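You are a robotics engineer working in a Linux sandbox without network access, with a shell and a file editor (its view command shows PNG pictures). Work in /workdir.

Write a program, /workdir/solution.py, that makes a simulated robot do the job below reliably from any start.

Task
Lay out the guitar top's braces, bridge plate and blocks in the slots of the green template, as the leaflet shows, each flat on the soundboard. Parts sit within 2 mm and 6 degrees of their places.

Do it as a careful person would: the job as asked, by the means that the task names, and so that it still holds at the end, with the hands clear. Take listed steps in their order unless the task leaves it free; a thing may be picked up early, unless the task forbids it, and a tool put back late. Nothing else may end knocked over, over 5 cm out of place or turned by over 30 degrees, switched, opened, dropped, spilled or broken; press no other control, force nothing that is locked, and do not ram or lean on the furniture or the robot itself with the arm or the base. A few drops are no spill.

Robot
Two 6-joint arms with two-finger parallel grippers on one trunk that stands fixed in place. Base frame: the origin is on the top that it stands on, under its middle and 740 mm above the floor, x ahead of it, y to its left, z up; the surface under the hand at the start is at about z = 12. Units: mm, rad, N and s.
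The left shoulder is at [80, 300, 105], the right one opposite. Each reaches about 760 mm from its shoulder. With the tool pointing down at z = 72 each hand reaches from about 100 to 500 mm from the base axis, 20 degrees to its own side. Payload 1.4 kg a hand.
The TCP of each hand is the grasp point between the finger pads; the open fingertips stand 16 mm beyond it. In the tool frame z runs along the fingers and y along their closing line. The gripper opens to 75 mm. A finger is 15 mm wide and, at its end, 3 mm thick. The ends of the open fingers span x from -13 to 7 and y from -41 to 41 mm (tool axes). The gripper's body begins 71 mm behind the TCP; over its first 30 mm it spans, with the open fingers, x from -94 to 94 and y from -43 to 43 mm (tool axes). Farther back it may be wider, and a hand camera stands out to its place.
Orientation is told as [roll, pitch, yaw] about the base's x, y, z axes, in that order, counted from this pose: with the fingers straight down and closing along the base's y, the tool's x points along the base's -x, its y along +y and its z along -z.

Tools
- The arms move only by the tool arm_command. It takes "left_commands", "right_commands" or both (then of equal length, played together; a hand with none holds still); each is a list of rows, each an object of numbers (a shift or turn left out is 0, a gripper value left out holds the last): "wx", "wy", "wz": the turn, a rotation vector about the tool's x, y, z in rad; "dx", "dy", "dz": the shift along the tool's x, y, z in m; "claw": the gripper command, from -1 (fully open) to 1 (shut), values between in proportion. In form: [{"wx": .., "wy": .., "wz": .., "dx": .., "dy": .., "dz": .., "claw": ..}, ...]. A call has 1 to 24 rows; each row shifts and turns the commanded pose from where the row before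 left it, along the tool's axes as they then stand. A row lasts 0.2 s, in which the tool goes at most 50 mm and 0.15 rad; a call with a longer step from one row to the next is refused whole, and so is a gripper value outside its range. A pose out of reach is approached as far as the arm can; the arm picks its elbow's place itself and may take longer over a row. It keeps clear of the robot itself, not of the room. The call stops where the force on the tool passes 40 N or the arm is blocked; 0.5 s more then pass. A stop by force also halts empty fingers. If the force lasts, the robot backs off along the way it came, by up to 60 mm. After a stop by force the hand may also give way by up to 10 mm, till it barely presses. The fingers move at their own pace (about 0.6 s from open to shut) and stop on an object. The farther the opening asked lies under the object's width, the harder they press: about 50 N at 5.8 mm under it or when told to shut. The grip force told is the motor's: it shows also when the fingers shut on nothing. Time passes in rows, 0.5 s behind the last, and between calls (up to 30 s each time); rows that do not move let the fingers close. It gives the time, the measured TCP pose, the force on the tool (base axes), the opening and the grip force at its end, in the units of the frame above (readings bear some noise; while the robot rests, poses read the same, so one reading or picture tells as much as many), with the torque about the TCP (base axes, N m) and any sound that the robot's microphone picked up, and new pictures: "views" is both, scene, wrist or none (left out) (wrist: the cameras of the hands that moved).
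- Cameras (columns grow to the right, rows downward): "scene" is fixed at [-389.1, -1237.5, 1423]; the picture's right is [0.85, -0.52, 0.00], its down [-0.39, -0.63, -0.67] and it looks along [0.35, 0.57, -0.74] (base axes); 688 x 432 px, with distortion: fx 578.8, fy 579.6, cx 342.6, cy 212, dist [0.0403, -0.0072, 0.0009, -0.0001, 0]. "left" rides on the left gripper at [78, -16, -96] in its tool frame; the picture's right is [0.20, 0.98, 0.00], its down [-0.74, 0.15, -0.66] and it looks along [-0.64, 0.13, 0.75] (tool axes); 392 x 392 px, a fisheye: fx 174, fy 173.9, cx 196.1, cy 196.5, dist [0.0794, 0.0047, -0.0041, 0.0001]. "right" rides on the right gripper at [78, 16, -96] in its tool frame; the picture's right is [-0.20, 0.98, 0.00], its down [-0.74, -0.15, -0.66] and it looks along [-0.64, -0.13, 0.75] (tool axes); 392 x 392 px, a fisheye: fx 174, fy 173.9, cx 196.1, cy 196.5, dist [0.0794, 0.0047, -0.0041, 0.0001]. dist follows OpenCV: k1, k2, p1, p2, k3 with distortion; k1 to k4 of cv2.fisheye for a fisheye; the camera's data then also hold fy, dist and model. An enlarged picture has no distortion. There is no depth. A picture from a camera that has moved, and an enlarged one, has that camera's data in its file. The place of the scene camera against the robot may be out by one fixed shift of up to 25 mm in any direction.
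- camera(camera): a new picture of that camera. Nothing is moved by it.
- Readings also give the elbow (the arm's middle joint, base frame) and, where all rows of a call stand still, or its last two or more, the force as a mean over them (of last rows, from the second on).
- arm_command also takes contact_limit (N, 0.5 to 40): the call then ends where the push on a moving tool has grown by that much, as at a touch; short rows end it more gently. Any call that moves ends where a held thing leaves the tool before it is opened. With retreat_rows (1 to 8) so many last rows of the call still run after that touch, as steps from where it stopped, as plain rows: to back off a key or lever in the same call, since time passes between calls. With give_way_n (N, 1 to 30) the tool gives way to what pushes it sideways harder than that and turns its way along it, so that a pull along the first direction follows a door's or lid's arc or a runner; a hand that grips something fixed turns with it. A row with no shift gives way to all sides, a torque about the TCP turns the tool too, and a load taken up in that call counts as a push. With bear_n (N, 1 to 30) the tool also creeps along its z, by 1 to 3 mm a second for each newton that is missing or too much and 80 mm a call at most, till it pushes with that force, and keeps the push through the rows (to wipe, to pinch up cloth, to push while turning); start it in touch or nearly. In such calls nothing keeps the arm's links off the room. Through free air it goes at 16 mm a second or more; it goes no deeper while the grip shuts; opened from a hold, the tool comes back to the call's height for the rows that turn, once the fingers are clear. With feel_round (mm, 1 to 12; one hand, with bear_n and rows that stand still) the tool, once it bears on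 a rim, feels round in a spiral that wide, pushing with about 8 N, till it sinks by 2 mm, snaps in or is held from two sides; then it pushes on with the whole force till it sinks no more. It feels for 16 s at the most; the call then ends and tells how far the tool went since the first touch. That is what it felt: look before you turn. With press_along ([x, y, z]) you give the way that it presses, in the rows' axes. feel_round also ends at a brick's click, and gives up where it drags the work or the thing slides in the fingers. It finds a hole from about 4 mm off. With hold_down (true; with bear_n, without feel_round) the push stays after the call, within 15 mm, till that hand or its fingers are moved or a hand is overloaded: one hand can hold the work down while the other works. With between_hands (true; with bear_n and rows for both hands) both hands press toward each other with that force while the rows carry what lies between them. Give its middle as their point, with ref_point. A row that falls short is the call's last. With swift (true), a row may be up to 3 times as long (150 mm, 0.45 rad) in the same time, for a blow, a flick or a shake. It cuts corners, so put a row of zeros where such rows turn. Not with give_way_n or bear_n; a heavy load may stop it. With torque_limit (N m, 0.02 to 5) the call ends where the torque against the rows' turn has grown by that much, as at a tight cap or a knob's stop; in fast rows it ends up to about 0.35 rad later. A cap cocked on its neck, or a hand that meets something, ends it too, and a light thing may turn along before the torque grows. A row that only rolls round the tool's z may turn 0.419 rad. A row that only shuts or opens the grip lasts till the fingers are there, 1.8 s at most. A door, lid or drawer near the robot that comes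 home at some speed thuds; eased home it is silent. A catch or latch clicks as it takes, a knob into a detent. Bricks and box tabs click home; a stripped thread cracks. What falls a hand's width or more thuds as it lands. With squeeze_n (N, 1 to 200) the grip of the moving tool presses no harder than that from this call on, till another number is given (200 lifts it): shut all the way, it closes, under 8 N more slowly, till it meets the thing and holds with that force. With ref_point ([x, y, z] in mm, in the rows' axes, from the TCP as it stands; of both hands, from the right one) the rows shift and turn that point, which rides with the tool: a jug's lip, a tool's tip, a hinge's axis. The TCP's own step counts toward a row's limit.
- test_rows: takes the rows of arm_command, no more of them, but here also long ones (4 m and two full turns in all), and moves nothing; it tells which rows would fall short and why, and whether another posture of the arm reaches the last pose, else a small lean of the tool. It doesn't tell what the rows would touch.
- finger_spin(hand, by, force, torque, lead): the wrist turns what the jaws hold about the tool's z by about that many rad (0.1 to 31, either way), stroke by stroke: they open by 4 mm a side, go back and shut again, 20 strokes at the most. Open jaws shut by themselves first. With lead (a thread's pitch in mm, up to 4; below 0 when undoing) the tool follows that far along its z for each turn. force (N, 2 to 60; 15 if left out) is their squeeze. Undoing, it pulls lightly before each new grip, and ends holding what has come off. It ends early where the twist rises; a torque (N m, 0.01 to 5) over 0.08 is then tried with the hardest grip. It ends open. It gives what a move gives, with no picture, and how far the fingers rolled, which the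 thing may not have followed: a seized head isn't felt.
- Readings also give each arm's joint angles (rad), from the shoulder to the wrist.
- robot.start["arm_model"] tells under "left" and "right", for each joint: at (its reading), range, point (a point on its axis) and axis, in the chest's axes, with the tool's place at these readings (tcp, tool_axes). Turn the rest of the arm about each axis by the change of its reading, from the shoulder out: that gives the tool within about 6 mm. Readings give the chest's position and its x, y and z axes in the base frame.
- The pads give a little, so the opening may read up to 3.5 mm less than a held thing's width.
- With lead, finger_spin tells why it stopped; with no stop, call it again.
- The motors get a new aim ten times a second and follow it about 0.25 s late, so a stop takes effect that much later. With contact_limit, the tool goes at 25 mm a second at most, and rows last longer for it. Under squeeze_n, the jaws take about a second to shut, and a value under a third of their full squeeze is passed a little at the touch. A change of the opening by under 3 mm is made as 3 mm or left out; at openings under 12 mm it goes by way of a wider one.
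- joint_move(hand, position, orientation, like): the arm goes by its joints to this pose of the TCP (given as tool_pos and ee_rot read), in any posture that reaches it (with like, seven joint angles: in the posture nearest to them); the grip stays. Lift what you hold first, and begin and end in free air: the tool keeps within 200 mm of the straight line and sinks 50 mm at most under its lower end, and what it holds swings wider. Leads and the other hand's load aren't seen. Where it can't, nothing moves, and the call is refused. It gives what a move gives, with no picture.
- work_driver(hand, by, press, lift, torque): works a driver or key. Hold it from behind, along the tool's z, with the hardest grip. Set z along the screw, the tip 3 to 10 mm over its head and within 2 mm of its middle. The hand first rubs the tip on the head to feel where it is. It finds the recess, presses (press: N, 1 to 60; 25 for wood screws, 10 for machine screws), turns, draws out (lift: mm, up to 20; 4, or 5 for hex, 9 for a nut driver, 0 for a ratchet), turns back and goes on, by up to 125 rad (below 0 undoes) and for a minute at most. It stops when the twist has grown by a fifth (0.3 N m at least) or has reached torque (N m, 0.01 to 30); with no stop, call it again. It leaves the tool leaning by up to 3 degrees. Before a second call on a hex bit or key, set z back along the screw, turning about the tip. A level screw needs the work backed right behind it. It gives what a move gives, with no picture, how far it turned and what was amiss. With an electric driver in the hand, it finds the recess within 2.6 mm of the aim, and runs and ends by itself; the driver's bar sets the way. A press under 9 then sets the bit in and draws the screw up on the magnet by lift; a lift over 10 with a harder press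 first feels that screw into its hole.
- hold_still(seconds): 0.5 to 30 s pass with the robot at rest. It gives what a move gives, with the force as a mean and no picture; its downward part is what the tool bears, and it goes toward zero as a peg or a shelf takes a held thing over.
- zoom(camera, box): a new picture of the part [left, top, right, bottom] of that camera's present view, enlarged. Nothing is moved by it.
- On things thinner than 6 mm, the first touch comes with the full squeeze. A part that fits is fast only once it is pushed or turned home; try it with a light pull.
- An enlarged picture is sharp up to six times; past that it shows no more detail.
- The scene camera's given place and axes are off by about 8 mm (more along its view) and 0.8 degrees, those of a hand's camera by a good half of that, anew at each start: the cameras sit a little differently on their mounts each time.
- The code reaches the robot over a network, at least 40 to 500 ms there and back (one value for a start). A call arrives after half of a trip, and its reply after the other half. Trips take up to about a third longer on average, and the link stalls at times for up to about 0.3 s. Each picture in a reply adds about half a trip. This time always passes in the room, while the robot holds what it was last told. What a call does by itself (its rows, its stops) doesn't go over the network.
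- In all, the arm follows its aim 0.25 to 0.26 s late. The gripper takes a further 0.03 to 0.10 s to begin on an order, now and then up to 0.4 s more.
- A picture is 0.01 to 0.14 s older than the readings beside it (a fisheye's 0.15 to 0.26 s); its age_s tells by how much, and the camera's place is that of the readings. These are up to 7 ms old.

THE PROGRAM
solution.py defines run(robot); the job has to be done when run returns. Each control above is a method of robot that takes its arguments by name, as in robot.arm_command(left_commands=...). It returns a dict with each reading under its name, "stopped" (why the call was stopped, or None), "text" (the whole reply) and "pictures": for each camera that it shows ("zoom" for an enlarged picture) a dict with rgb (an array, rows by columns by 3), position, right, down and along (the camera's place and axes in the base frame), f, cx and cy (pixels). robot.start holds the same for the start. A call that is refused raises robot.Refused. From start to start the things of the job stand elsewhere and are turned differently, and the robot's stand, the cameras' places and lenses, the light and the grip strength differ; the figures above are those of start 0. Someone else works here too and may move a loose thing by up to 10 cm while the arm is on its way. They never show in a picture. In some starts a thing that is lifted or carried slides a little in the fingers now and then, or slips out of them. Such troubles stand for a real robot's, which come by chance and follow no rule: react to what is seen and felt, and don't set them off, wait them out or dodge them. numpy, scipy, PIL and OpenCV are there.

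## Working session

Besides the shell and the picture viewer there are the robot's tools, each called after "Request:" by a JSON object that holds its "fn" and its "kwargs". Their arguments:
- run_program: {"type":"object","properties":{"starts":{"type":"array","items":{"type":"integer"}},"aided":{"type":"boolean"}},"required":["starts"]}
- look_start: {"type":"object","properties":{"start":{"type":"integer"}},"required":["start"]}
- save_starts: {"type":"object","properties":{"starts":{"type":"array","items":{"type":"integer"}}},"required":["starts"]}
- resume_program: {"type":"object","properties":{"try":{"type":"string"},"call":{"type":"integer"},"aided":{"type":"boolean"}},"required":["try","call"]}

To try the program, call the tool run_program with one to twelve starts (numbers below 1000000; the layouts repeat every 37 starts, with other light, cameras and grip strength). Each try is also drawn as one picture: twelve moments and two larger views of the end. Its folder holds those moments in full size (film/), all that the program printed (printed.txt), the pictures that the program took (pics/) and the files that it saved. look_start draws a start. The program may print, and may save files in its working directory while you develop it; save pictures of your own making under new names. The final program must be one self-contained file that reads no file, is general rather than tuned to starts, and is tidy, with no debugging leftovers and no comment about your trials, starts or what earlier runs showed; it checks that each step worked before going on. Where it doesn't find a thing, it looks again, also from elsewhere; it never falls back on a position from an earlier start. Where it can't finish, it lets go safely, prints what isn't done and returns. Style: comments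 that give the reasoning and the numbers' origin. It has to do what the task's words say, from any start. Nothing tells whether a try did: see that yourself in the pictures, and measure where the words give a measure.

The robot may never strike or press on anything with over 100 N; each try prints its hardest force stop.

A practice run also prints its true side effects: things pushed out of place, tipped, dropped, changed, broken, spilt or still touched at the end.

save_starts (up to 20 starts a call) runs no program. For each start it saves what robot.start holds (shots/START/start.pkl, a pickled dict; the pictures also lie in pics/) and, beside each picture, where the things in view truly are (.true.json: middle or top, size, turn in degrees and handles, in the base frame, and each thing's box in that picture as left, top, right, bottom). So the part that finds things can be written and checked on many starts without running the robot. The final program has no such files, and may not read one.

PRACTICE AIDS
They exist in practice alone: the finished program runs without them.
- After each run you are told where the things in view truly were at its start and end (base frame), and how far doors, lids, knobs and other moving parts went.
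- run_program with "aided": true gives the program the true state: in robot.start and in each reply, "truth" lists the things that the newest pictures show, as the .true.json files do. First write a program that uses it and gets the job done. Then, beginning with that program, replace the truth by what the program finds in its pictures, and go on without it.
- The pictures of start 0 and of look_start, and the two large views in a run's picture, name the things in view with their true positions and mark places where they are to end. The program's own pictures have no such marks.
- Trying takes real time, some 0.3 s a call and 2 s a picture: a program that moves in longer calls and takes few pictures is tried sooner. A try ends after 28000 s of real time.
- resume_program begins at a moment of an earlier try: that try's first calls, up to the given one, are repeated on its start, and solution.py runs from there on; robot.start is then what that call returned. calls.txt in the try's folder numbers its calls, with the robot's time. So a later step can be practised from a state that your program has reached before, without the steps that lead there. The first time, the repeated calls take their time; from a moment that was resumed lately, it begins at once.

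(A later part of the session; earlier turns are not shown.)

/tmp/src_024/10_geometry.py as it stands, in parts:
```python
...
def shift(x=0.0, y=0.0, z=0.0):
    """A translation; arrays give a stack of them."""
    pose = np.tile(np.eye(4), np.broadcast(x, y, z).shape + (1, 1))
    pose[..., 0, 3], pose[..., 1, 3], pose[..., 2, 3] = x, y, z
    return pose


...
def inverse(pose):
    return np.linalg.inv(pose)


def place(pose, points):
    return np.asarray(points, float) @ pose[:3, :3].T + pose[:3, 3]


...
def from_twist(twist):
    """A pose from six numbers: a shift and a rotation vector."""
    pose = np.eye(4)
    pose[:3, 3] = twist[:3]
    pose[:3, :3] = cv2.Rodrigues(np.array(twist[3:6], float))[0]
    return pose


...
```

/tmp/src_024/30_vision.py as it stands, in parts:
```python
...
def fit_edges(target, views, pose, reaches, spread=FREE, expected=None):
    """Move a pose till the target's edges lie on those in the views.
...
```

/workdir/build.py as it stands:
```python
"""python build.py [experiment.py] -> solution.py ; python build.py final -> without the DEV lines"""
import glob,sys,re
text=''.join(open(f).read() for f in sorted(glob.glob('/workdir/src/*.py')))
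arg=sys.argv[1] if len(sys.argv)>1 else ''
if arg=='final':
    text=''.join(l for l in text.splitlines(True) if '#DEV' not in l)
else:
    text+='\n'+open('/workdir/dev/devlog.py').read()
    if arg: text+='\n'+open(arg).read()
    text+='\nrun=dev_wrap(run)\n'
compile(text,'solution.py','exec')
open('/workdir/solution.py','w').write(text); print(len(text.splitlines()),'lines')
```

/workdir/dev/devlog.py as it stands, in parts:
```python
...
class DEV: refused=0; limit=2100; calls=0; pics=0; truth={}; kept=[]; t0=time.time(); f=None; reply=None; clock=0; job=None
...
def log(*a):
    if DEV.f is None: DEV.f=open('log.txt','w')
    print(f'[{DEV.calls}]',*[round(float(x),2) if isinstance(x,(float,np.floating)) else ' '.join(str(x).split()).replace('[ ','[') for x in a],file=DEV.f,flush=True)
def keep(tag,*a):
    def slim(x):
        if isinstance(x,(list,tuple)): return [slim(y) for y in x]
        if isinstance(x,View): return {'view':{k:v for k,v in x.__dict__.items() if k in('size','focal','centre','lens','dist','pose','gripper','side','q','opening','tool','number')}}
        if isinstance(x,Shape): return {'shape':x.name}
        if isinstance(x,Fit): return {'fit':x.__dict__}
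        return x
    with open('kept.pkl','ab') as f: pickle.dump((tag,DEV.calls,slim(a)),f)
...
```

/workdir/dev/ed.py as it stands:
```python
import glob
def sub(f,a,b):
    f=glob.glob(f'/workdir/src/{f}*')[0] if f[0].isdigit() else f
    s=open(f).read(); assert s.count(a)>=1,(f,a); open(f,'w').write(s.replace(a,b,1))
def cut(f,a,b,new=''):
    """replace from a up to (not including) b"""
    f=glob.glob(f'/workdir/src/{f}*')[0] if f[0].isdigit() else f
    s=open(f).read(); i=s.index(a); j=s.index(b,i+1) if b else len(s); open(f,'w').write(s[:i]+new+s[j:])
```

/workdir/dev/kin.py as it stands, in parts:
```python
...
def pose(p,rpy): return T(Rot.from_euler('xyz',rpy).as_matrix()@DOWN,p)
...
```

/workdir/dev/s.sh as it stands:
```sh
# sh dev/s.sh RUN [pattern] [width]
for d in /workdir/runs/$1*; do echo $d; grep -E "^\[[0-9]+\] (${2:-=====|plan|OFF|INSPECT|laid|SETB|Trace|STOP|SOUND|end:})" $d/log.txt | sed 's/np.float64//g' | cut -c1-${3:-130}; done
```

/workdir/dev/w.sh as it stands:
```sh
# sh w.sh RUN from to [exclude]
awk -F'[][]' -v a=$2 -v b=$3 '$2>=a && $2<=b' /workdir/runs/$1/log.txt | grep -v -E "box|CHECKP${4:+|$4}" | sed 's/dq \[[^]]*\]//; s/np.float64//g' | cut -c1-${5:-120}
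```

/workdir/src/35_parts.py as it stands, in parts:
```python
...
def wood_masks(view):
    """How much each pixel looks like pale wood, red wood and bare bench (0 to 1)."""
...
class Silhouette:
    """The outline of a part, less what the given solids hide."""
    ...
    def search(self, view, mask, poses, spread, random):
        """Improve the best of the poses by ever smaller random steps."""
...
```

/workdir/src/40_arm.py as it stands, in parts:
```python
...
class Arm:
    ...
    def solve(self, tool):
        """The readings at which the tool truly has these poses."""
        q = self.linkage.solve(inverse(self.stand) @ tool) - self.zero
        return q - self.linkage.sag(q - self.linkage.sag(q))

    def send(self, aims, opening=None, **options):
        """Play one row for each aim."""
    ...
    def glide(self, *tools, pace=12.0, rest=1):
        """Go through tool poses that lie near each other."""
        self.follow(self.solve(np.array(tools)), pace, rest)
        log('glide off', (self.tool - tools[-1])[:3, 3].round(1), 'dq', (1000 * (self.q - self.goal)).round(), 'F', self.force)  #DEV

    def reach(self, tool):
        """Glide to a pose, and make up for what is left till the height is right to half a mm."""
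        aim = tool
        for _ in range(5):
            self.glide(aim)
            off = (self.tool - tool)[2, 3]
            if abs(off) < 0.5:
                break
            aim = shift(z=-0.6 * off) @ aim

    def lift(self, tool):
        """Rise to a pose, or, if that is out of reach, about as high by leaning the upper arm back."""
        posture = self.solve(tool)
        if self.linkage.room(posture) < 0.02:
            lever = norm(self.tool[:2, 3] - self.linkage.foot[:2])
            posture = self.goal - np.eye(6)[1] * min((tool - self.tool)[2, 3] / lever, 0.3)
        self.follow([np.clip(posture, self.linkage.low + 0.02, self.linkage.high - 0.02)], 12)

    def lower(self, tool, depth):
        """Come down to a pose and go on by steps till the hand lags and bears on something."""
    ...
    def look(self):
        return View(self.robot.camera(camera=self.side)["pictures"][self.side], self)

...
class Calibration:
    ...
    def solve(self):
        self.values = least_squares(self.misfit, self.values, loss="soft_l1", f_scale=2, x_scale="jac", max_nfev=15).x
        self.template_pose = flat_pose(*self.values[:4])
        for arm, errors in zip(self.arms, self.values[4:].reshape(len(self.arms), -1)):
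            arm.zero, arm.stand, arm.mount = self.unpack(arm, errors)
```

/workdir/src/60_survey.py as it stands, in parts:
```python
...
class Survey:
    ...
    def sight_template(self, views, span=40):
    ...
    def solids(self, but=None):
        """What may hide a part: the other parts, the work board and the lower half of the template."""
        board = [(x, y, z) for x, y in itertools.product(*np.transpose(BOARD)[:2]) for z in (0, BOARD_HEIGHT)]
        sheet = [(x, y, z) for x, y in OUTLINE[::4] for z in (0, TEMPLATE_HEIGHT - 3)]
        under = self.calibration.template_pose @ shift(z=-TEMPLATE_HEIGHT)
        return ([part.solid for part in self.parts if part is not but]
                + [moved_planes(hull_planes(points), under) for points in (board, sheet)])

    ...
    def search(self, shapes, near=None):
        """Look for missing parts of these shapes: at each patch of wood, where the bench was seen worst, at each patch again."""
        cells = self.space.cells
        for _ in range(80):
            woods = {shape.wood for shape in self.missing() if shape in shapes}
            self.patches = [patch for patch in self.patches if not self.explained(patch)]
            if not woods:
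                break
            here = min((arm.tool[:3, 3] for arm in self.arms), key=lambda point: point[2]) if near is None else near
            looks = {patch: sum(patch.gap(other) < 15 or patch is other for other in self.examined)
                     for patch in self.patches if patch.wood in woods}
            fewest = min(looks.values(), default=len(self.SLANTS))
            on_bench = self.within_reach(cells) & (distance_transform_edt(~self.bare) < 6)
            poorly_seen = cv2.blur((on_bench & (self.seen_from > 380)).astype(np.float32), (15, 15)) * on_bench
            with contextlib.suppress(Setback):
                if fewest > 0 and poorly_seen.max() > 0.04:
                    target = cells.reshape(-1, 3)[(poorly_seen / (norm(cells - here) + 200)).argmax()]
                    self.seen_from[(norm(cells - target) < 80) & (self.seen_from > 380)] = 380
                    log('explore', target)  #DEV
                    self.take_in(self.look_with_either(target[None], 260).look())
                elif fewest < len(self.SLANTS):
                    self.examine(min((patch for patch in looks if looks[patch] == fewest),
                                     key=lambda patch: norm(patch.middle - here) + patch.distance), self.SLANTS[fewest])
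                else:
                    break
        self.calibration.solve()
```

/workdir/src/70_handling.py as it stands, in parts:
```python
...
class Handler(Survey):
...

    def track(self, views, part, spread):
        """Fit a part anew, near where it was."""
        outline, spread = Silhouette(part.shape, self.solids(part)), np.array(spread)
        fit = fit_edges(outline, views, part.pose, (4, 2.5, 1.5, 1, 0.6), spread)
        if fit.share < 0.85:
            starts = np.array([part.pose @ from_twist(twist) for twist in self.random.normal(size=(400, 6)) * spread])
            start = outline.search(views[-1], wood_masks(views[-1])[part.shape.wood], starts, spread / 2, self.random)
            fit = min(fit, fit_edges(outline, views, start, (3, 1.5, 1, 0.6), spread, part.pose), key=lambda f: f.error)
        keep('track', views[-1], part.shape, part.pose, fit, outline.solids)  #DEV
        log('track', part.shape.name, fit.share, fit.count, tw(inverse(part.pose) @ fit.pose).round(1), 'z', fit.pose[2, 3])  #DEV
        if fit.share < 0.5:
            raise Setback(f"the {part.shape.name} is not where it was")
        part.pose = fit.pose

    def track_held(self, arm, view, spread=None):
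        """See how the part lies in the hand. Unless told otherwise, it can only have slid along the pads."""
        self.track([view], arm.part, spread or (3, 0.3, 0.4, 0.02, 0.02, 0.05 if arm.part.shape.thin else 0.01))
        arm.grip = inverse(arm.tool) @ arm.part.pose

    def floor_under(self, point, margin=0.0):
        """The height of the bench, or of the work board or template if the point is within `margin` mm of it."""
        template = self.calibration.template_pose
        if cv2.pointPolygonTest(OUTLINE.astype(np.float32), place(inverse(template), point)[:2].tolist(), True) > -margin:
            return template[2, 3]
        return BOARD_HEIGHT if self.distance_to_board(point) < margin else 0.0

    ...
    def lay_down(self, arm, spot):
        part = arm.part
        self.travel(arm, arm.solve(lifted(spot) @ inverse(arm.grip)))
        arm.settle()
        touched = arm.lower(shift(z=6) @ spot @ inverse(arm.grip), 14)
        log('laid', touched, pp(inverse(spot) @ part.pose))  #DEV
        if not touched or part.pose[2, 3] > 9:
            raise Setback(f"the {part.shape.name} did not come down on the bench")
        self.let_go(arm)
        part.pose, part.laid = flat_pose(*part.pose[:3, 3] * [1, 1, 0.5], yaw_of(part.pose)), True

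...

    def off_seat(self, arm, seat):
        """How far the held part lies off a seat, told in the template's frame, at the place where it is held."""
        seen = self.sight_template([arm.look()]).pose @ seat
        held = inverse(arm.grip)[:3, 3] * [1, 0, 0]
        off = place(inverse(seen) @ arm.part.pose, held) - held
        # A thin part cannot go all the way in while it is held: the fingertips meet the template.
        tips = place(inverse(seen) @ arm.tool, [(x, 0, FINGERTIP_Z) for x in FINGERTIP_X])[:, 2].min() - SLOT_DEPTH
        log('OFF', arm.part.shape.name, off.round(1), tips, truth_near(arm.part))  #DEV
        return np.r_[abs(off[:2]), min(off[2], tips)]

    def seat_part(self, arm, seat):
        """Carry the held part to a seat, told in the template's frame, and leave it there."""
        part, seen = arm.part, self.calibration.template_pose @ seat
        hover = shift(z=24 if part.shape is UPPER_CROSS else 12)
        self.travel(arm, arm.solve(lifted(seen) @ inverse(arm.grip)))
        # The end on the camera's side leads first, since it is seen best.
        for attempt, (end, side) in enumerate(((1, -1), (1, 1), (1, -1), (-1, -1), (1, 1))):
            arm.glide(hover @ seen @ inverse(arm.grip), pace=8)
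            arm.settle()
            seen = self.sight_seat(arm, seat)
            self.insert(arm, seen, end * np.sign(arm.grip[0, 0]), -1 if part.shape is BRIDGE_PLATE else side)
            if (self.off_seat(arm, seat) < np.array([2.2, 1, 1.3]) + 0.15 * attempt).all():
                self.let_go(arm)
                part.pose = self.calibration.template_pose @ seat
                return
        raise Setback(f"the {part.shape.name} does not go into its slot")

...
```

```bash
cd /workdir; cat > /tmp/p7.py <<'E'
from ed import *
cut('40','    def reach(self','    def lift(','''    def reach(self, tool):
        """Glide to a pose, and edge the aim on till the height is right to half a mm."""
        self.glide(tool)
        for _ in range(5):
            off = (self.tool - tool)[2, 3]
            if abs(off) < 0.5:
                break
            self.send([self.aim + self.solve(shift(z=-0.8 * np.clip(off, -2, 2)) @ tool) - self.goal] * 2)

''')
cut('70','    def track(self','        keep(','''    def track(self, views, part, spread, wider=None):
        """Fit a part anew, near where it was; if that fits badly, search for it within the wider spread."""
        outline, wider = Silhouette(part.shape, self.solids(part)), np.array(wider or spread)
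        fit = fit_edges(outline, views, part.pose, (4, 2.5, 1.5, 1, 0.6), spread)
        for _ in range(3):
            if fit.share < 0.85:
                starts = np.array([part.pose @ from_twist(twist) for twist in self.random.normal(size=(400, 6)) * wider])
                start = outline.search(views[-1], wood_masks(views[-1])[part.shape.wood], starts, wider / 2, self.random)
                other = fit_edges(outline, views, start, (3, 1.5, 1, 0.6), wider, part.pose)
                fit = other if other.error < 0.7 * fit.error else fit
''')
cut('70','    def track_held(','    def floor_under(','''    def track_held(self, arm, view, spread=None):
        """See how the part lies in the hand. The pads keep it straight, but it may slide between them."""
        askew = 0.05 if arm.part.shape.thin else 0.01
        self.track([view], arm.part, spread or (3, 0.3, 0.4, 0.02, 0.02, askew), spread or (6, 0.3, 4, 0.02, 0.15, askew))
        arm.grip = inverse(arm.tool) @ arm.part.pose

''')
cut('70','    def off_seat(','    def seat_part(','''    def is_home(self, arm, seat, seen, leniency):
        """Whether the held part is in a seat, told in the template's frame and as it was seen."""
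        held = inverse(arm.grip)[:3, 3] * [1, 0, 0]
        if arm.part.shape.thin:
            seen = self.sight_template([arm.look()]).pose @ seat
        off = place(inverse(seen) @ arm.part.pose, held) - held
        log('OFF', arm.part.shape.name, off.round(1))  #DEV
        # The fingertips meet the template before a thin part is down; it sinks in when let go.
        return (abs(off[:2]) - leniency < (2.2, 1)).all() if arm.part.shape.thin else off[2] - leniency < 0.7

''')
sub('70','(self.off_seat(arm, seat) < np.array([2.2, 1, 1.3]) + 0.15 * attempt).all()','self.is_home(arm, seat, seen, 0.15 * attempt)')
sub('70','arm.lower(shift(z=6) @ spot @ inverse(arm.grip), 14)','arm.lower(shift(z=7) @ spot @ inverse(arm.grip), 15)')
sub('70','part.pose[2, 3] > 9','part.pose[2, 3] > 14')
E
PYTHONPATH=dev python /tmp/p7.py; awk 'NR>1{printf "%s:%s%.0f ", $1, substr($4,1,1), $2-p} {p=$2}' runs/026_start11/calls.txt | cut -c1-1500; echo; awk 'NR>694 && NR<=731{printf "%s:%s%.1f ", $1, substr($4,1,1), $2-p} {p=$2}' runs/026_start11/calls.txt; echo; sh dev/w.sh 026_start11 58 214 "=====|glide|settle|FOUND" 90 | sed 's/ brace//g; s/maple //g' | awk '/explore/{printf "%s ",$0; next}{print}' | sed 's/explore//g' | tail -22; ls -l --time-style=full-iso runs/026_start11/my | awk '{print substr($7,4,7), $9}' | sed -n '165,176p'
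```

```text
2:z0 3:a1 4:z0 5:a2 6:z0 7:a6 8:a1 9:z0 10:a1 11:z0 12:a2 13:z0 14:a6 15:a5 16:c0 17:a3 18:c0 19:a3 20:c0 21:a3 22:c0 23:a3 24:c0 25:a4 26:a5 27:c0 28:a3 29:c0 30:a3 31:c0 32:a3 33:c0 34:a3 35:c0 36:a4 37:c0 38:a4 39:z0 40:a6 41:a2 42:z0 43:a6 44:a5 45:z0 46:a4 47:z0 48:a3 49:a6 50:a2 51:z0 52:a5 53:z0 54:a6 55:a2 56:z0 57:a3 58:z0 59:a7 60:a3 61:a5 62:c0 63:z0 64:a4 65:c0 66:z0 67:z0 68:a3 69:c0 70:z0 71:a4 72:c0 73:z0 74:a3 75:c0 76:z0 77:a3 78:c0 79:z0 80:a6 81:c0 82:a4 83:c0 84:z0 85:z0 86:a5 87:a5 88:c0 89:z0 90:a4 91:c0 92:z0 93:a3 94:c0 95:z0 96:a4 97:c0 98:z0 99:a5 100:c0 101:z0 102:a4 103:c0 104:z0 105:a3 106:c0 107:a3 108:c0 109:z0 110:a4 111:c0 112:a5 113:c0 114:a5 115:c0 116:z0 117:a5 118:c0 119:z0 120:a6 121:a2 122:a8 123:a3 124:c0 125:a8 126:a2 127:a8 128:a3 129:c0 130:a7 131:c0 132:a4 133:c0 134:a3 135:c0 136:a4 137:c0 138:a6 139:a6 140:a2 141:c0 142:a6 143:a2 144:a4 145:c0 146:a4 147:a5 148:a1 149:c0 150:a6 151:a1 152:a4 153:c0 154:a6 155:a3 156:c0 157:a5 158:c0 159:a5 160:a4 161:c0 162:a4 163:c0 164:a6 165:a1 166:c0 167:a4 168:a5 169:a2 170:c0 171:a6 172:a2 173:a3 174:c0 175:a6 176:c0 177:a4 178:c0 179:a4 180:c0 181:a4 182:a4 183:c0 184:a6 185:a2 186:c0 187:a6 188:a2 189:c0 190:a4 191:c0 192:a4 193:c0 194:z0 195:a3 196:c0 197:z0 198:a5 199:c0 200:a8 201:c0 202:a3 203:c0 204:a4 205:c0 206:a4 207:a4 208:c0 209:a6 210:c0 211:a5 212:a5 213:c0 214:z0 215:a1 216:a5 217:c0 218:a2 219:a6 220:a3 221:a3 222:z0 223:a2 224:z0 225:a1 226:a1 227:a1 228:a1 229:a1 230:a1 231

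695:a0.9 696:a1.6 697:a5.4 698:a2.0 699:a3.0 700:z0.1 701:a2.4 702:z0.1 703:a2.0 704:a1.4 705:a1.4 706:a1.4 707:a1.4 708:a2.4 709:z0.1 710:a5.4 711:a1.8 712:a1.9 713:a3.0 714:c0.1 715:z0.3 716:a1.7 717:a1.4 718:a1.4 719:a2.8 720:a3.2 721:a3.4 722:a5.4 723:a1.4 724:c0.1 725:a1.4 726:a1.4 727:a2.4 728:a3.7 729:z0.1 730:c0.1 731:a0.9 
[58] sight left 0.92 242 [-2.01 2.71 -1.85 -0.07 0.34 0.38]
[63] recognise pale [162. -390. 7.] 171 [('long tone bar', 1.5, 0.76, [3.9, 0.2]), ('trans
[66] recognise pale [306. -523. 7.] 279 [('lower cross', 1.18, 0.88, [2.0, -0.5]), (
[67] notch [0. -0. 0.01 0.92] [345.6 -520.9 2. -0.5 0.6 -179.5]
[70] recognise red [415. -605. 20.] 107 [('bridge plate', 1.08, 0.9, [12.0, -0.4]), ('brid
[73] recognise pale [326. -669. 7.] 58 [('long finger', 0.2, 1.0, [3.9, -0.1]), ('ma
[76] recognise pale [191. -603. 7.] 131 [('short tone bar', 0.53, 0.97, [5.1, -0.3]), ('fl
[79] recognise pale [304. -769. 7.] 41 [('short finger', 0.23, 1.0, [6.3, 0.7]), ('s
[84] recognise pale [190. -30. 7.] 280 [('lower cross', 1.83, 0.68, [1.5, -0.4]), ('
[85] notch [-0.01 0.42 -0.03 0.03] [218.1 -28.8 1.5 -0.4 0.3 7.4]
[89] recognise pale [210. 69. 7.] 139 [('flat', 1.3, 0.83, [-1.2, 1.8]), ('flat brac
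[92] recognise pale [226. 142. 7.] 57 [('long finger', 0.24, 1.0, [-0.7, -0.0]), ('m
[95] recognise pale [344. 203. 7.] 188 [('transverse bar', 0.42, 0.98, [-0.2, 0.0]), ('tra
[98] recognise pale [361. 287. 7.] 59 [('spacer', 0.36, 0.98, [-0.6, -0.3])]
[101] recognise pale [434. 333. 7.] 122 []
[104] recognise pale [361. 387. 7.] 59 [('spacer', 0.76, 0.92, [-1.5, -0.3])]
[109] recognise red [334. 523. 20.] 100 [('end block', 3.36, 0.35, [-3.6, 0.4])]
[116] recognise pale [384. 97. 7.] 39 [('short finger', 0.2, 1.0, [-1.0, -0.1]), ('s
[119] recognise red [439. 80. 20.] 175 []
[119]  [700. -40. 0.] [124]  [730. 250. 0.] [129]  [680. 600. 0.] [131]  [60. 670. 0.] [135]  [240. 960. 0.] [137]  [50. 310. 0.] [141]  [720. 450. 0.] [145]  [50. -720. 0.] [153]  [50. 980. 0.] [156]  [630. 750. 0.] [158]  [690. -590. 0.] [161]  [520. -260. 0.] [163]  [750. -340. 0.] [166]  [50. -310. 0.] [170]  [50. -440. 0.] [174]  [110. -840. 0.] [176]  [570. -830. 0.] [178]  [740. -470. 0.] [180]  [230. 240. 0.] [183]  [50. 830. 0.] [186]  [730. 440. 0.] [189]  [50. 60. 0.] [194] recognise red [434. 14. 20.] 92 [('neck block', 0.22, 1.0, [-1.8, -0.3]), ('end bloc
[197] recognise red [436. 53. 20.] 173 []
[197]  [730. 320. 0.] [199]  [680. 490. 0.] [201]  [680. 620. 0.] [203]  [450. 910. 0.] [205]  [750. -330. 0.] [208]  [50. -580. 0.] [214] recognise red [433. 102. 20.] 83 [('end block', 0.25, 1.0, [-2.4, 0.2])]
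30:34.5 570_right.png
30:38.2 573_right.png
30:38.6 574_zoom.png
30:54.6 584_right.png
30:59.6 589_zoom.png
31:00.0 590_right.png
31:06.4 596_zoom.png
31:08.0 598_zoom.png
31:17.8 611_zoom.png
31:30.5 616_right.png
31:30.9 617_zoom.png
31:50.5 627_right.png
```

```bash
cd /workdir; cat > /tmp/p8.py <<'E'
from ed import *
sub('60','if fewest > 0 and poorly_seen','if fewest > 1 and poorly_seen')
sub('60','at each patch of wood, where the bench','twice at each patch of wood, where the bench')
sub('70',"log('OFF', arm.part.shape.name, off.round(1))","log('OFF', arm.part.shape.name, off.round(1), arm.force)")
E
PYTHONPATH=dev python /tmp/p8.py; python build.py
```

```text
1996 lines
```

Request:
{"fn": "run_program", "kwargs": {"starts": [1,23,15,33], "aided": true}}

```text
start 1: the program ran to its end; ended at 1885 s after 988 calls; force stops 0; side effects: none; picture: runs/027_start1/film.png
truly, at the start (base frame, mm): lower cross brace middle [538.0, 294.0, 8.0], turned -48.0 degrees; upper cross brace middle [162.0, -18.0, 8.0], turned -45.0 degrees; transverse bar middle [712.0, 381.0, 8.0], turned 140.0 degrees; flat brace middle [526.0, 373.0, 3.0], turned -49.0 degrees; long tone bar middle [246.0, 316.0, 7.0], turned -123.0 degrees; short tone bar middle [210.0, -239.0, 7.0], turned -121.0 degrees; long finger brace middle [651.0, 332.0, 6.0], turned -120.0 degrees; short finger brace middle [422.0, 593.0, 6.0], turned -108.0 degrees; long finger brace middle [54.0, -107.0, 6.0], turned 84.0 degrees; short finger brace middle [337.0, -205.0, 6.0], turned -65.0 degrees; bridge plate middle [160.0, -155.0, 10.0], turned -39.0 degrees; neck block middle [310.0, 539.0, 29.0], turned 148.0 degrees; end block middle [714.0, 284.0, 33.0], turned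 -31.0 degrees; leaflet middle [538.0, -52.0, 133.0], turned -133.0 degrees; pole piece middle [657.0, 581.0, 19.0], turned -135.0 degrees; pole piece middle [689.0, 549.0, 19.0], turned -135.0 degrees
truly, at the end (base frame, mm): lower cross brace middle [370.0, 113.0, 23.0], turned -90.0 degrees; upper cross brace middle [162.0, -18.0, 8.0], turned -45.0 degrees; transverse bar middle [451.0, 234.0, 23.0], turned 135.0 degrees; flat brace middle [467.0, 250.0, 18.0], turned -45.0 degrees; long tone bar middle [273.0, 73.0, 22.0], turned -25.0 degrees; short tone bar middle [285.0, 23.0, 22.0], turned -25.0 degrees; long finger brace middle [409.0, 68.0, 21.0], turned 180.0 degrees; long finger brace middle [286.0, 191.0, 21.0], turned 90.0 degrees; short finger brace middle [400.0, 23.0, 21.0], turned 0.0 degrees; bridge plate middle [328.0, 111.0, 17.0], turned -135.0 degrees; neck block middle [486.0, 268.0, 44.0], turned 44.0 degrees; end block middle [224.0, 6.0, 48.0], turned -134.0 degrees
Not done: ['upper cross brace']

start 23: the program ran to its end; ended at 1980 s after 869 calls; force stops 0; side effects: none; picture: runs/027_start23/film.png
truly, at the start (base frame, mm): lower cross brace middle [300.0, -97.0, 8.0], turned 178.0 degrees; upper cross brace middle [286.0, -618.0, 8.0], turned 1.0 degrees; transverse bar middle [122.0, 54.0, 8.0], turned 105.0 degrees; flat brace middle [292.0, -56.0, 3.0], turned 3.0 degrees; long tone bar middle [86.0, -680.0, 7.0], turned 18.0 degrees; short tone bar middle [276.0, -816.0, 7.0], turned 33.0 degrees; long finger brace middle [144.0, -188.0, 6.0], turned -94.0 degrees; short finger brace middle [480.0, -43.0, 6.0], turned 75.0 degrees; long finger brace middle [617.0, -694.0, 6.0],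 turned -112.0 degrees; short finger brace middle [592.0, -564.0, 6.0], turned 6.0 degrees; bridge plate middle [419.0, -697.0, 10.0], turned 0.0 degrees; neck block middle [271.0, 46.0, 29.0], turned 63.0 degrees; end block middle [496.0, 50.0, 33.0], turned -47.0 degrees; pickup cover middle [429.0, 240.0, 12.0], turned -95.0 degrees; maple spacer middle [359.0, 285.0, 5.0], turned -93.0 degrees; pole piece middle [299.0, 295.0, 19.0], turned -90.0 degrees
truly, at the end (base frame, mm): lower cross brace middle [383.0, -359.0, 23.0], turned -45.0 degrees; upper cross brace middle [326.0, -359.0, 23.0], turned -135.0 degrees; transverse bar middle [354.0, -216.0, 23.0], turned 0.0 degrees; flat brace middle [353.0, -193.0, 18.0], turned 0.0 degrees; long tone bar middle [341.0, -455.0, 22.0], turned 20.0 degrees; short tone bar middle [384.0, -482.0, 22.0], turned -160.0 degrees; long finger brace middle [441.0, -362.0, 21.0], turned 45.0 degrees; short finger brace middle [467.0, -402.0, 21.0], turned 45.0 degrees; long finger brace middle [617.0, -694.0, 6.0], turned -112.0 degrees; short finger brace middle [242.0, -402.0, 21.0], turned -45.0 degrees; bridge plate middle [354.0, -389.0, 17.0], turned -90.0 degrees; neck block middle [354.0, -167.0, 44.0], turned -90.0 degrees; end block middle [354.0, -539.0, 48.0], turned -90.0 degrees; bar magnet middle [247.0, 430.0, 5.0], turned -86.0 degrees; pickup base plate middle [254.0, 595.0, 18.0], turned -90.0 degrees; pole piece middle [254.0, 295.0, 19.0], turned -90.0 degrees
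Not done: ['long finger brace']

start 15: the program ran to its end; ended at 1917 s after 892 calls; force stops 0; side effects: none; picture: runs/027_start15/film.png
truly, at the start (base frame, mm): lower cross brace middle [377.0, -94.0, 8.0], turned 177.0 degrees; upper cross brace middle [358.0, -571.0, 8.0], turned -180.0 degrees; transverse bar middle [240.0, -52.0, 8.0], turned 2.0 degrees; flat brace middle [143.0, -114.0, 3.0], turned 15.0 degrees; long tone bar middle [262.0, -732.0, 7.0], turned 5.0 degrees; short tone bar middle [275.0, -652.0, 7.0], turned -32.0 degrees; long finger brace middle [196.0, 83.0, 6.0], turned -56.0 degrees; short finger brace middle [404.0, 102.0, 6.0], turned 148.0 degrees; long finger brace middle [49.0, -495.0, 6.0], turned -51.0 degrees; short finger brace middle [504.0, -669.0, 6.0], turned 168.0 degrees; bridge plate middle [419.0, -697.0, 10.0], turned 0.0 degrees; neck block middle [114.0, 20.0, 29.0], turned -45.0 degrees; end block middle [350.0, 51.0, 33.0], turned -25.0 degrees; pickup cover middle [429.0, 240.0, 12.0], turned -95.0 degrees; maple spacer middle [359.0, 285.0, 5.0], turned -93.0 degrees; pole piece middle [299.0, 295.0, 19.0], turned -90.0 degrees
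truly, at the end (base frame, mm): lower cross brace middle [383.0, -359.0, 23.0], turned -45.0 degrees; upper cross brace middle [325.0, -359.0, 23.0], turned -135.0 degrees; transverse bar middle [353.0, -216.0, 23.0], turned 0.0 degrees; flat brace middle [353.0, -193.0, 18.0], turned 0.0 degrees; long tone bar middle [341.0, -455.0, 22.0], turned -160.0 degrees; short tone bar middle [383.0, -483.0, 22.0], turned 20.0 degrees; long finger brace middle [267.0, -363.0, 21.0], turned 136.0 degrees; short finger brace middle [242.0, -402.0, 21.0], turned 135.0 degrees; long finger brace middle [440.0, -363.0, 21.0], turned 45.0 degrees; short finger brace middle [467.0, -401.0, 21.0], turned -135.0 degrees; bridge plate middle [354.0, -389.0, 17.0], turned -90.0 degrees; neck block middle [354.0, -167.0, 44.0], turned -90.0 degrees; end block middle [354.0, -538.0, 48.0], turned -90.0 degrees; bar magnet middle [247.0, 430.0, 5.0], turned -86.0 degrees; pickup base plate middle [254.0, 595.0, 18.0], turned -90.0 degrees; pole piece middle [254.0, 295.0, 19.0], turned -90.0 degrees
Not done: []

start 33: the program ran to its end; ended at 1585 s after 845 calls; force stops 0; side effects: none; picture: runs/027_start33/film.png
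truly, at the start (base frame, mm): lower cross brace middle [218.0, 51.0, 8.0], turned 167.0 degrees; upper cross brace middle [341.0, -423.0, 8.0], turned 0.0 degrees; transverse bar middle [411.0, 236.0, 8.0], turned 118.0 degrees; flat brace middle [235.0, 168.0, 3.0], turned -10.0 degrees; long tone bar middle [217.0, -532.0, 7.0], turned -7.0 degrees; short tone bar middle [167.0, -678.0, 7.0], turned -120.0 degrees; long finger brace middle [249.0, 235.0, 6.0], turned -124.0 degrees; short finger brace middle [57.0, 137.0, 6.0], turned -29.0 degrees; long finger brace middle [539.0, -434.0, 6.0], turned -8.0 degrees; short finger brace middle [242.0, -625.0, 6.0], turned 128.0 degrees; bridge plate middle [369.0, -547.0, 10.0], turned 0.0 degrees; neck block middle [192.0, 266.0, 29.0], turned 21.0 degrees; end block middle [409.0, 79.0, 33.0], turned -11.0 degrees; pickup cover middle [379.0, 390.0, 12.0], turned -95.0 degrees; maple spacer middle [309.0, 335.0, 5.0], turned -87.0 degrees; pole piece middle [249.0, 325.0, 19.0], turned -90.0 degrees
truly, at the end (base frame, mm): lower cross brace middle [332.0, -208.0, 23.0], turned -45.0 degrees; upper cross brace middle [275.0, -209.0, 23.0], turned -135.0 degrees; transverse bar middle [305.0, -66.0, 23.0], turned 0.0 degrees; flat brace middle [304.0, -43.0, 18.0], turned 0.0 degrees; long tone bar middle [291.0, -305.0, 22.0], turned 20.0 degrees; short tone bar middle [333.0, -332.0, 22.0], turned 20.0 degrees; long finger brace middle [391.0, -212.0, 21.0], turned -135.0 degrees; long finger brace middle [381.0, -329.0, 22.0], turned 27.0 degrees; short finger brace middle [417.0, -251.0, 21.0], turned -135.0 degrees; bridge plate middle [304.0, -239.0, 17.0], turned -90.0 degrees; neck block middle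 [304.0, -17.0, 44.0], turned 90.0 degrees; end block middle [304.0, -387.0, 48.0], turned -90.0 degrees; pole piece middle [204.0, 405.0, 19.0], turned -90.0 degrees; pole piece middle [249.0, 325.0, 19.0], turned -90.0 degrees; maple spacer middle [309.0, 435.0, 5.0], turned -93.0 degrees; maple spacer middle [309.0, 335.0, 5.0], turned -87.0 degrees
Not done: ['long finger brace', 'short finger brace']
```

```bash
cd /workdir; sh dev/s.sh 027 "plan relay|SETB|REFUS|stop|SOUND|end:" 150 | sed 's/ brace//'; for d in runs/027*; do grep -E "OFF|INSPECT" $d/log.txt | sed 's/ brace//' | awk '{printf "%s%s%s ", substr($2,1,1), substr($3,1,1), substr($4,1,1)} END{print ""}'; done; sed -n 8,12p runs/027_start33/printed.txt
```

```text
/workdir/runs/027_start1
[198] plan relay flat inf 3.42 left False 0.02 [350. 480. 0. 0. 0. -114.6]
[293] plan relay bridge plate inf 4.22 left False 0.21 [200. 400. 0. 0. 0. -84.8]
[449] plan relay short finger inf 3.93 right True 0.09 [300. -190. 0. 0. 0. -79.8]
[451] stop stopped in row 11 (right hand): the arm was blocked; the commanded pose is now the measured one
[452] stop stopped in row 3 (right hand): the arm was blocked (forearm on something outside); the commanded pose is now the measured one
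[458] SETBACK the short finger is not where it was
[464] stop stopped in row 3 (right hand): the arm was blocked; the commanded pose is now the measured one
[464] SETBACK the right arm was stopped: stopped in row 3 (right hand): the arm was blocked; the commanded pose is now the measured one
[465] stop stopped in row 3 (right hand): the arm was blocked; the commanded pose is now the measured one
[466] stop stopped in row 3 (right hand): the arm was blocked; the commanded pose is now the measured one
[467] stop stopped in row 3 (right hand): the arm was blocked; the commanded pose is now the measured one
[468] stop stopped in row 3 (right hand): the arm was blocked; the commanded pose is now the measured one
[469] stop stopped in row 3 (right hand): the arm was blocked; the commanded pose is now the measured one
[470] stop stopped in row 3 (right hand): the arm was blocked; the commanded pose is now the measured one
[471] stop stopped in row 3 (right hand): the arm was blocked; the commanded pose is now the measured one
[472] stop stopped in row 3 (right hand): the arm was blocked; the commanded pose is now the measured one
[473] stop stopped in row 3 (right hand): the arm was blocked (forearm on something outside); the commanded pose is now the measured one
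[474] stop stopped in row 3 (right hand): the arm was blocked; the commanded pose is now the measured one
[475] stop stopped in row 3 (right hand): the arm was blocked; the commanded pose is now the measured one
[476] stop row 1 (row 1: joint 4 at its end (1 is at the shoulder); short by 14.0 mm and 0.052 rad)
[477] stop row 1 (row 1: joint 4 at its end (1 is at the shoulder); short by 15.0 mm and 0.052 rad)
[478] stop stopped in row 3 (right hand): the arm was blocked; the commanded pose is now the measured one
[479] stop row 1 (row 1: joint 4 at its end (1 is at the shoulder); short by 14.0 mm and 0.052 rad)
[480] stop row 1 (row 1: joint 4 at its end (1 is at the shoulder); short by 15.0 mm and 0.035 rad)
[546] plan relay long finger inf 4.15 right False 1.59 [-120. -140. 0. 0. 0. 179.]
[599] SETBACK no free way for the right arm
[623] SETBACK no free way for the right arm
[795] plan relay transverse bar inf 5.01 left False 2.8 [440. 520. 0. 0. 0. -128.8]
[905] plan relay end block inf 5.07 left False 2.92 [440. 420. 0. 0. 0. -30.7]
[988] end: pics 225 clock 1884.6 real 1493.02 cpu 84.36
/workdir/runs/027_start15
[129] plan relay flat inf 3.9 right False 0.0 [60. -560. 0. 0. 0. -9.3]
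[203] plan relay bridge plate inf 3.89 right False 0.41 [100. -640. 0. 0. 0. 4.7]
[224] SETBACK the fingers missed the bridge plate
[233] plan relay bridge plate inf 3.84 right False 0.61 [150. -710. 0. 0. 0. 28.7]
[300] plan relay lower cross inf 4.85 right True 0.17 [100. -720. 0. 0. 0. 10.7]
[549] plan relay short finger inf 3.24 left True 0.0 [300. 60. 0. 0. 0. 68.9]
[778] plan relay neck block inf 3.37 left True 0.37 [190. 40. 0. 0. 0. 15.9]
[892] end: pics 205 clock 1916.7 real 1511.76 cpu 43.08
/workdir/runs/027_start23
[132] plan relay flat inf 4.21 left False 0.75 [200. 150. 0. 0. 0. 100.6]
[145] SETBACK something lies under the fingers beside the flat
[156] plan relay flat inf 3.32 left False 0.0 [390. 10. 0. 0. 0. -116.1]
[238] plan relay bridge plate inf 3.47 right False 0.41 [290. -700. 0. 0. 0. -173.]
[311] plan relay lower cross inf 4.72 right True 0.53 [360. 20. 0. 0. 0. -53.2]
[455] plan relay short finger inf 5.09 right False 1.95 [340. -660. 0. 0. 0. -2.6]
[513] SETBACK the short finger is not where it was
[571] SETBACK no way to take the long finger
[578] SETBACK no way to take the long finger
[584] SETBACK no way to take the long finger
[664] plan relay short tone bar inf 3.78 right False 0.84 [290. -680. 0. 0. 0. 8.9]
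[869] end: pics 200 clock 1980.0 real 1497.35 cpu 49.97
/workdir/runs/027_start33
[127] plan relay flat inf 3.54 left False 0.43 [230. 180. 0. 0. 0. -10.]
[139] SETBACK something lies under the fingers beside the flat
[148] plan relay flat inf 3.24 left False 0.0 [320. 170. 0. 0. 0. 88.6]
[225] plan relay bridge plate inf 3.22 right False 0.09 [450. -520. 0. 0. 0. 72.]
[338] plan relay upper cross inf 4.48 right True 0.17 [440. -590. 0. 0. 0. 72.6]
[394] stop row 7 (row 7: the arm would meet the robot's body; short by 4.0 mm and 0.017 rad)
[394] SETBACK the right arm was stopped: row 7 (row 7: the arm would meet the robot's body; short by 4.0 mm and 0.017 rad)
[459] stop stopped in row 17 (right hand): the held thing left the tool; the commanded pose is now the measured one
[459] SETBACK the right arm was stopped: stopped in row 17 (right hand): the held thing left the tool; the commanded pose is now the measured one
[602] plan relay short finger inf 3.71 left True 0.0 [290. 90. 0. 0. 0. 17.6]
[620] stop stopped in row 6 (left hand): the held thing left the tool; the commanded pose is now the measured one
[620] SETBACK the left arm was stopped: stopped in row 6 (left hand): the held thing left the tool; the commanded pose is now the measured one
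[629] plan relay short finger inf 3.16 left True 0.0 [120. 130. 0. 0. 0. -77.1]
[643] stop stopped in row 9 (left hand): the held thing left the tool; the commanded pose is now the measured one
[643] SETBACK the left arm was stopped: stopped in row 9 (left hand): the held thing left the tool; the commanded pose is now the measured one
[652] SETBACK no way to take the short finger
[845] end: pics 219 clock 1584.6 real 1278.92 cpu 61.58
Of[ Of[ If[ Obp Ibp Olc Ilc Olf Ilf Osf Isf Olf Ilf Osf Isf Isf Olt Ilt Ost Ist Otb Itb Onb Inb Oeb Oeb Ieb 
Of[ If[ Obp Ibp Olc Ilc Ouc Iuc Olf Olf Ilf Osf Osf Isf Olf Ilf Ilf Osf Osf Isf Isf Olt Ilt Ost Ist Otb Otb Itb Onb Inb Oeb Oeb Ieb Ieb 
Of[ If[ Obp Ibp Olc Ilc Ouc Iuc Olf Ilf Osf Isf Osf Isf Olt Ilt Ost Ist Otb Itb Onb Onb Inb Oeb Ieb 
Of[ If[ Obp Ibp Olc Ilc Ouc Iuc Olf Ilf Osf Isf Olt Ilt Ost Ist Otb Itb Onb Inb Oeb Ieb 
```

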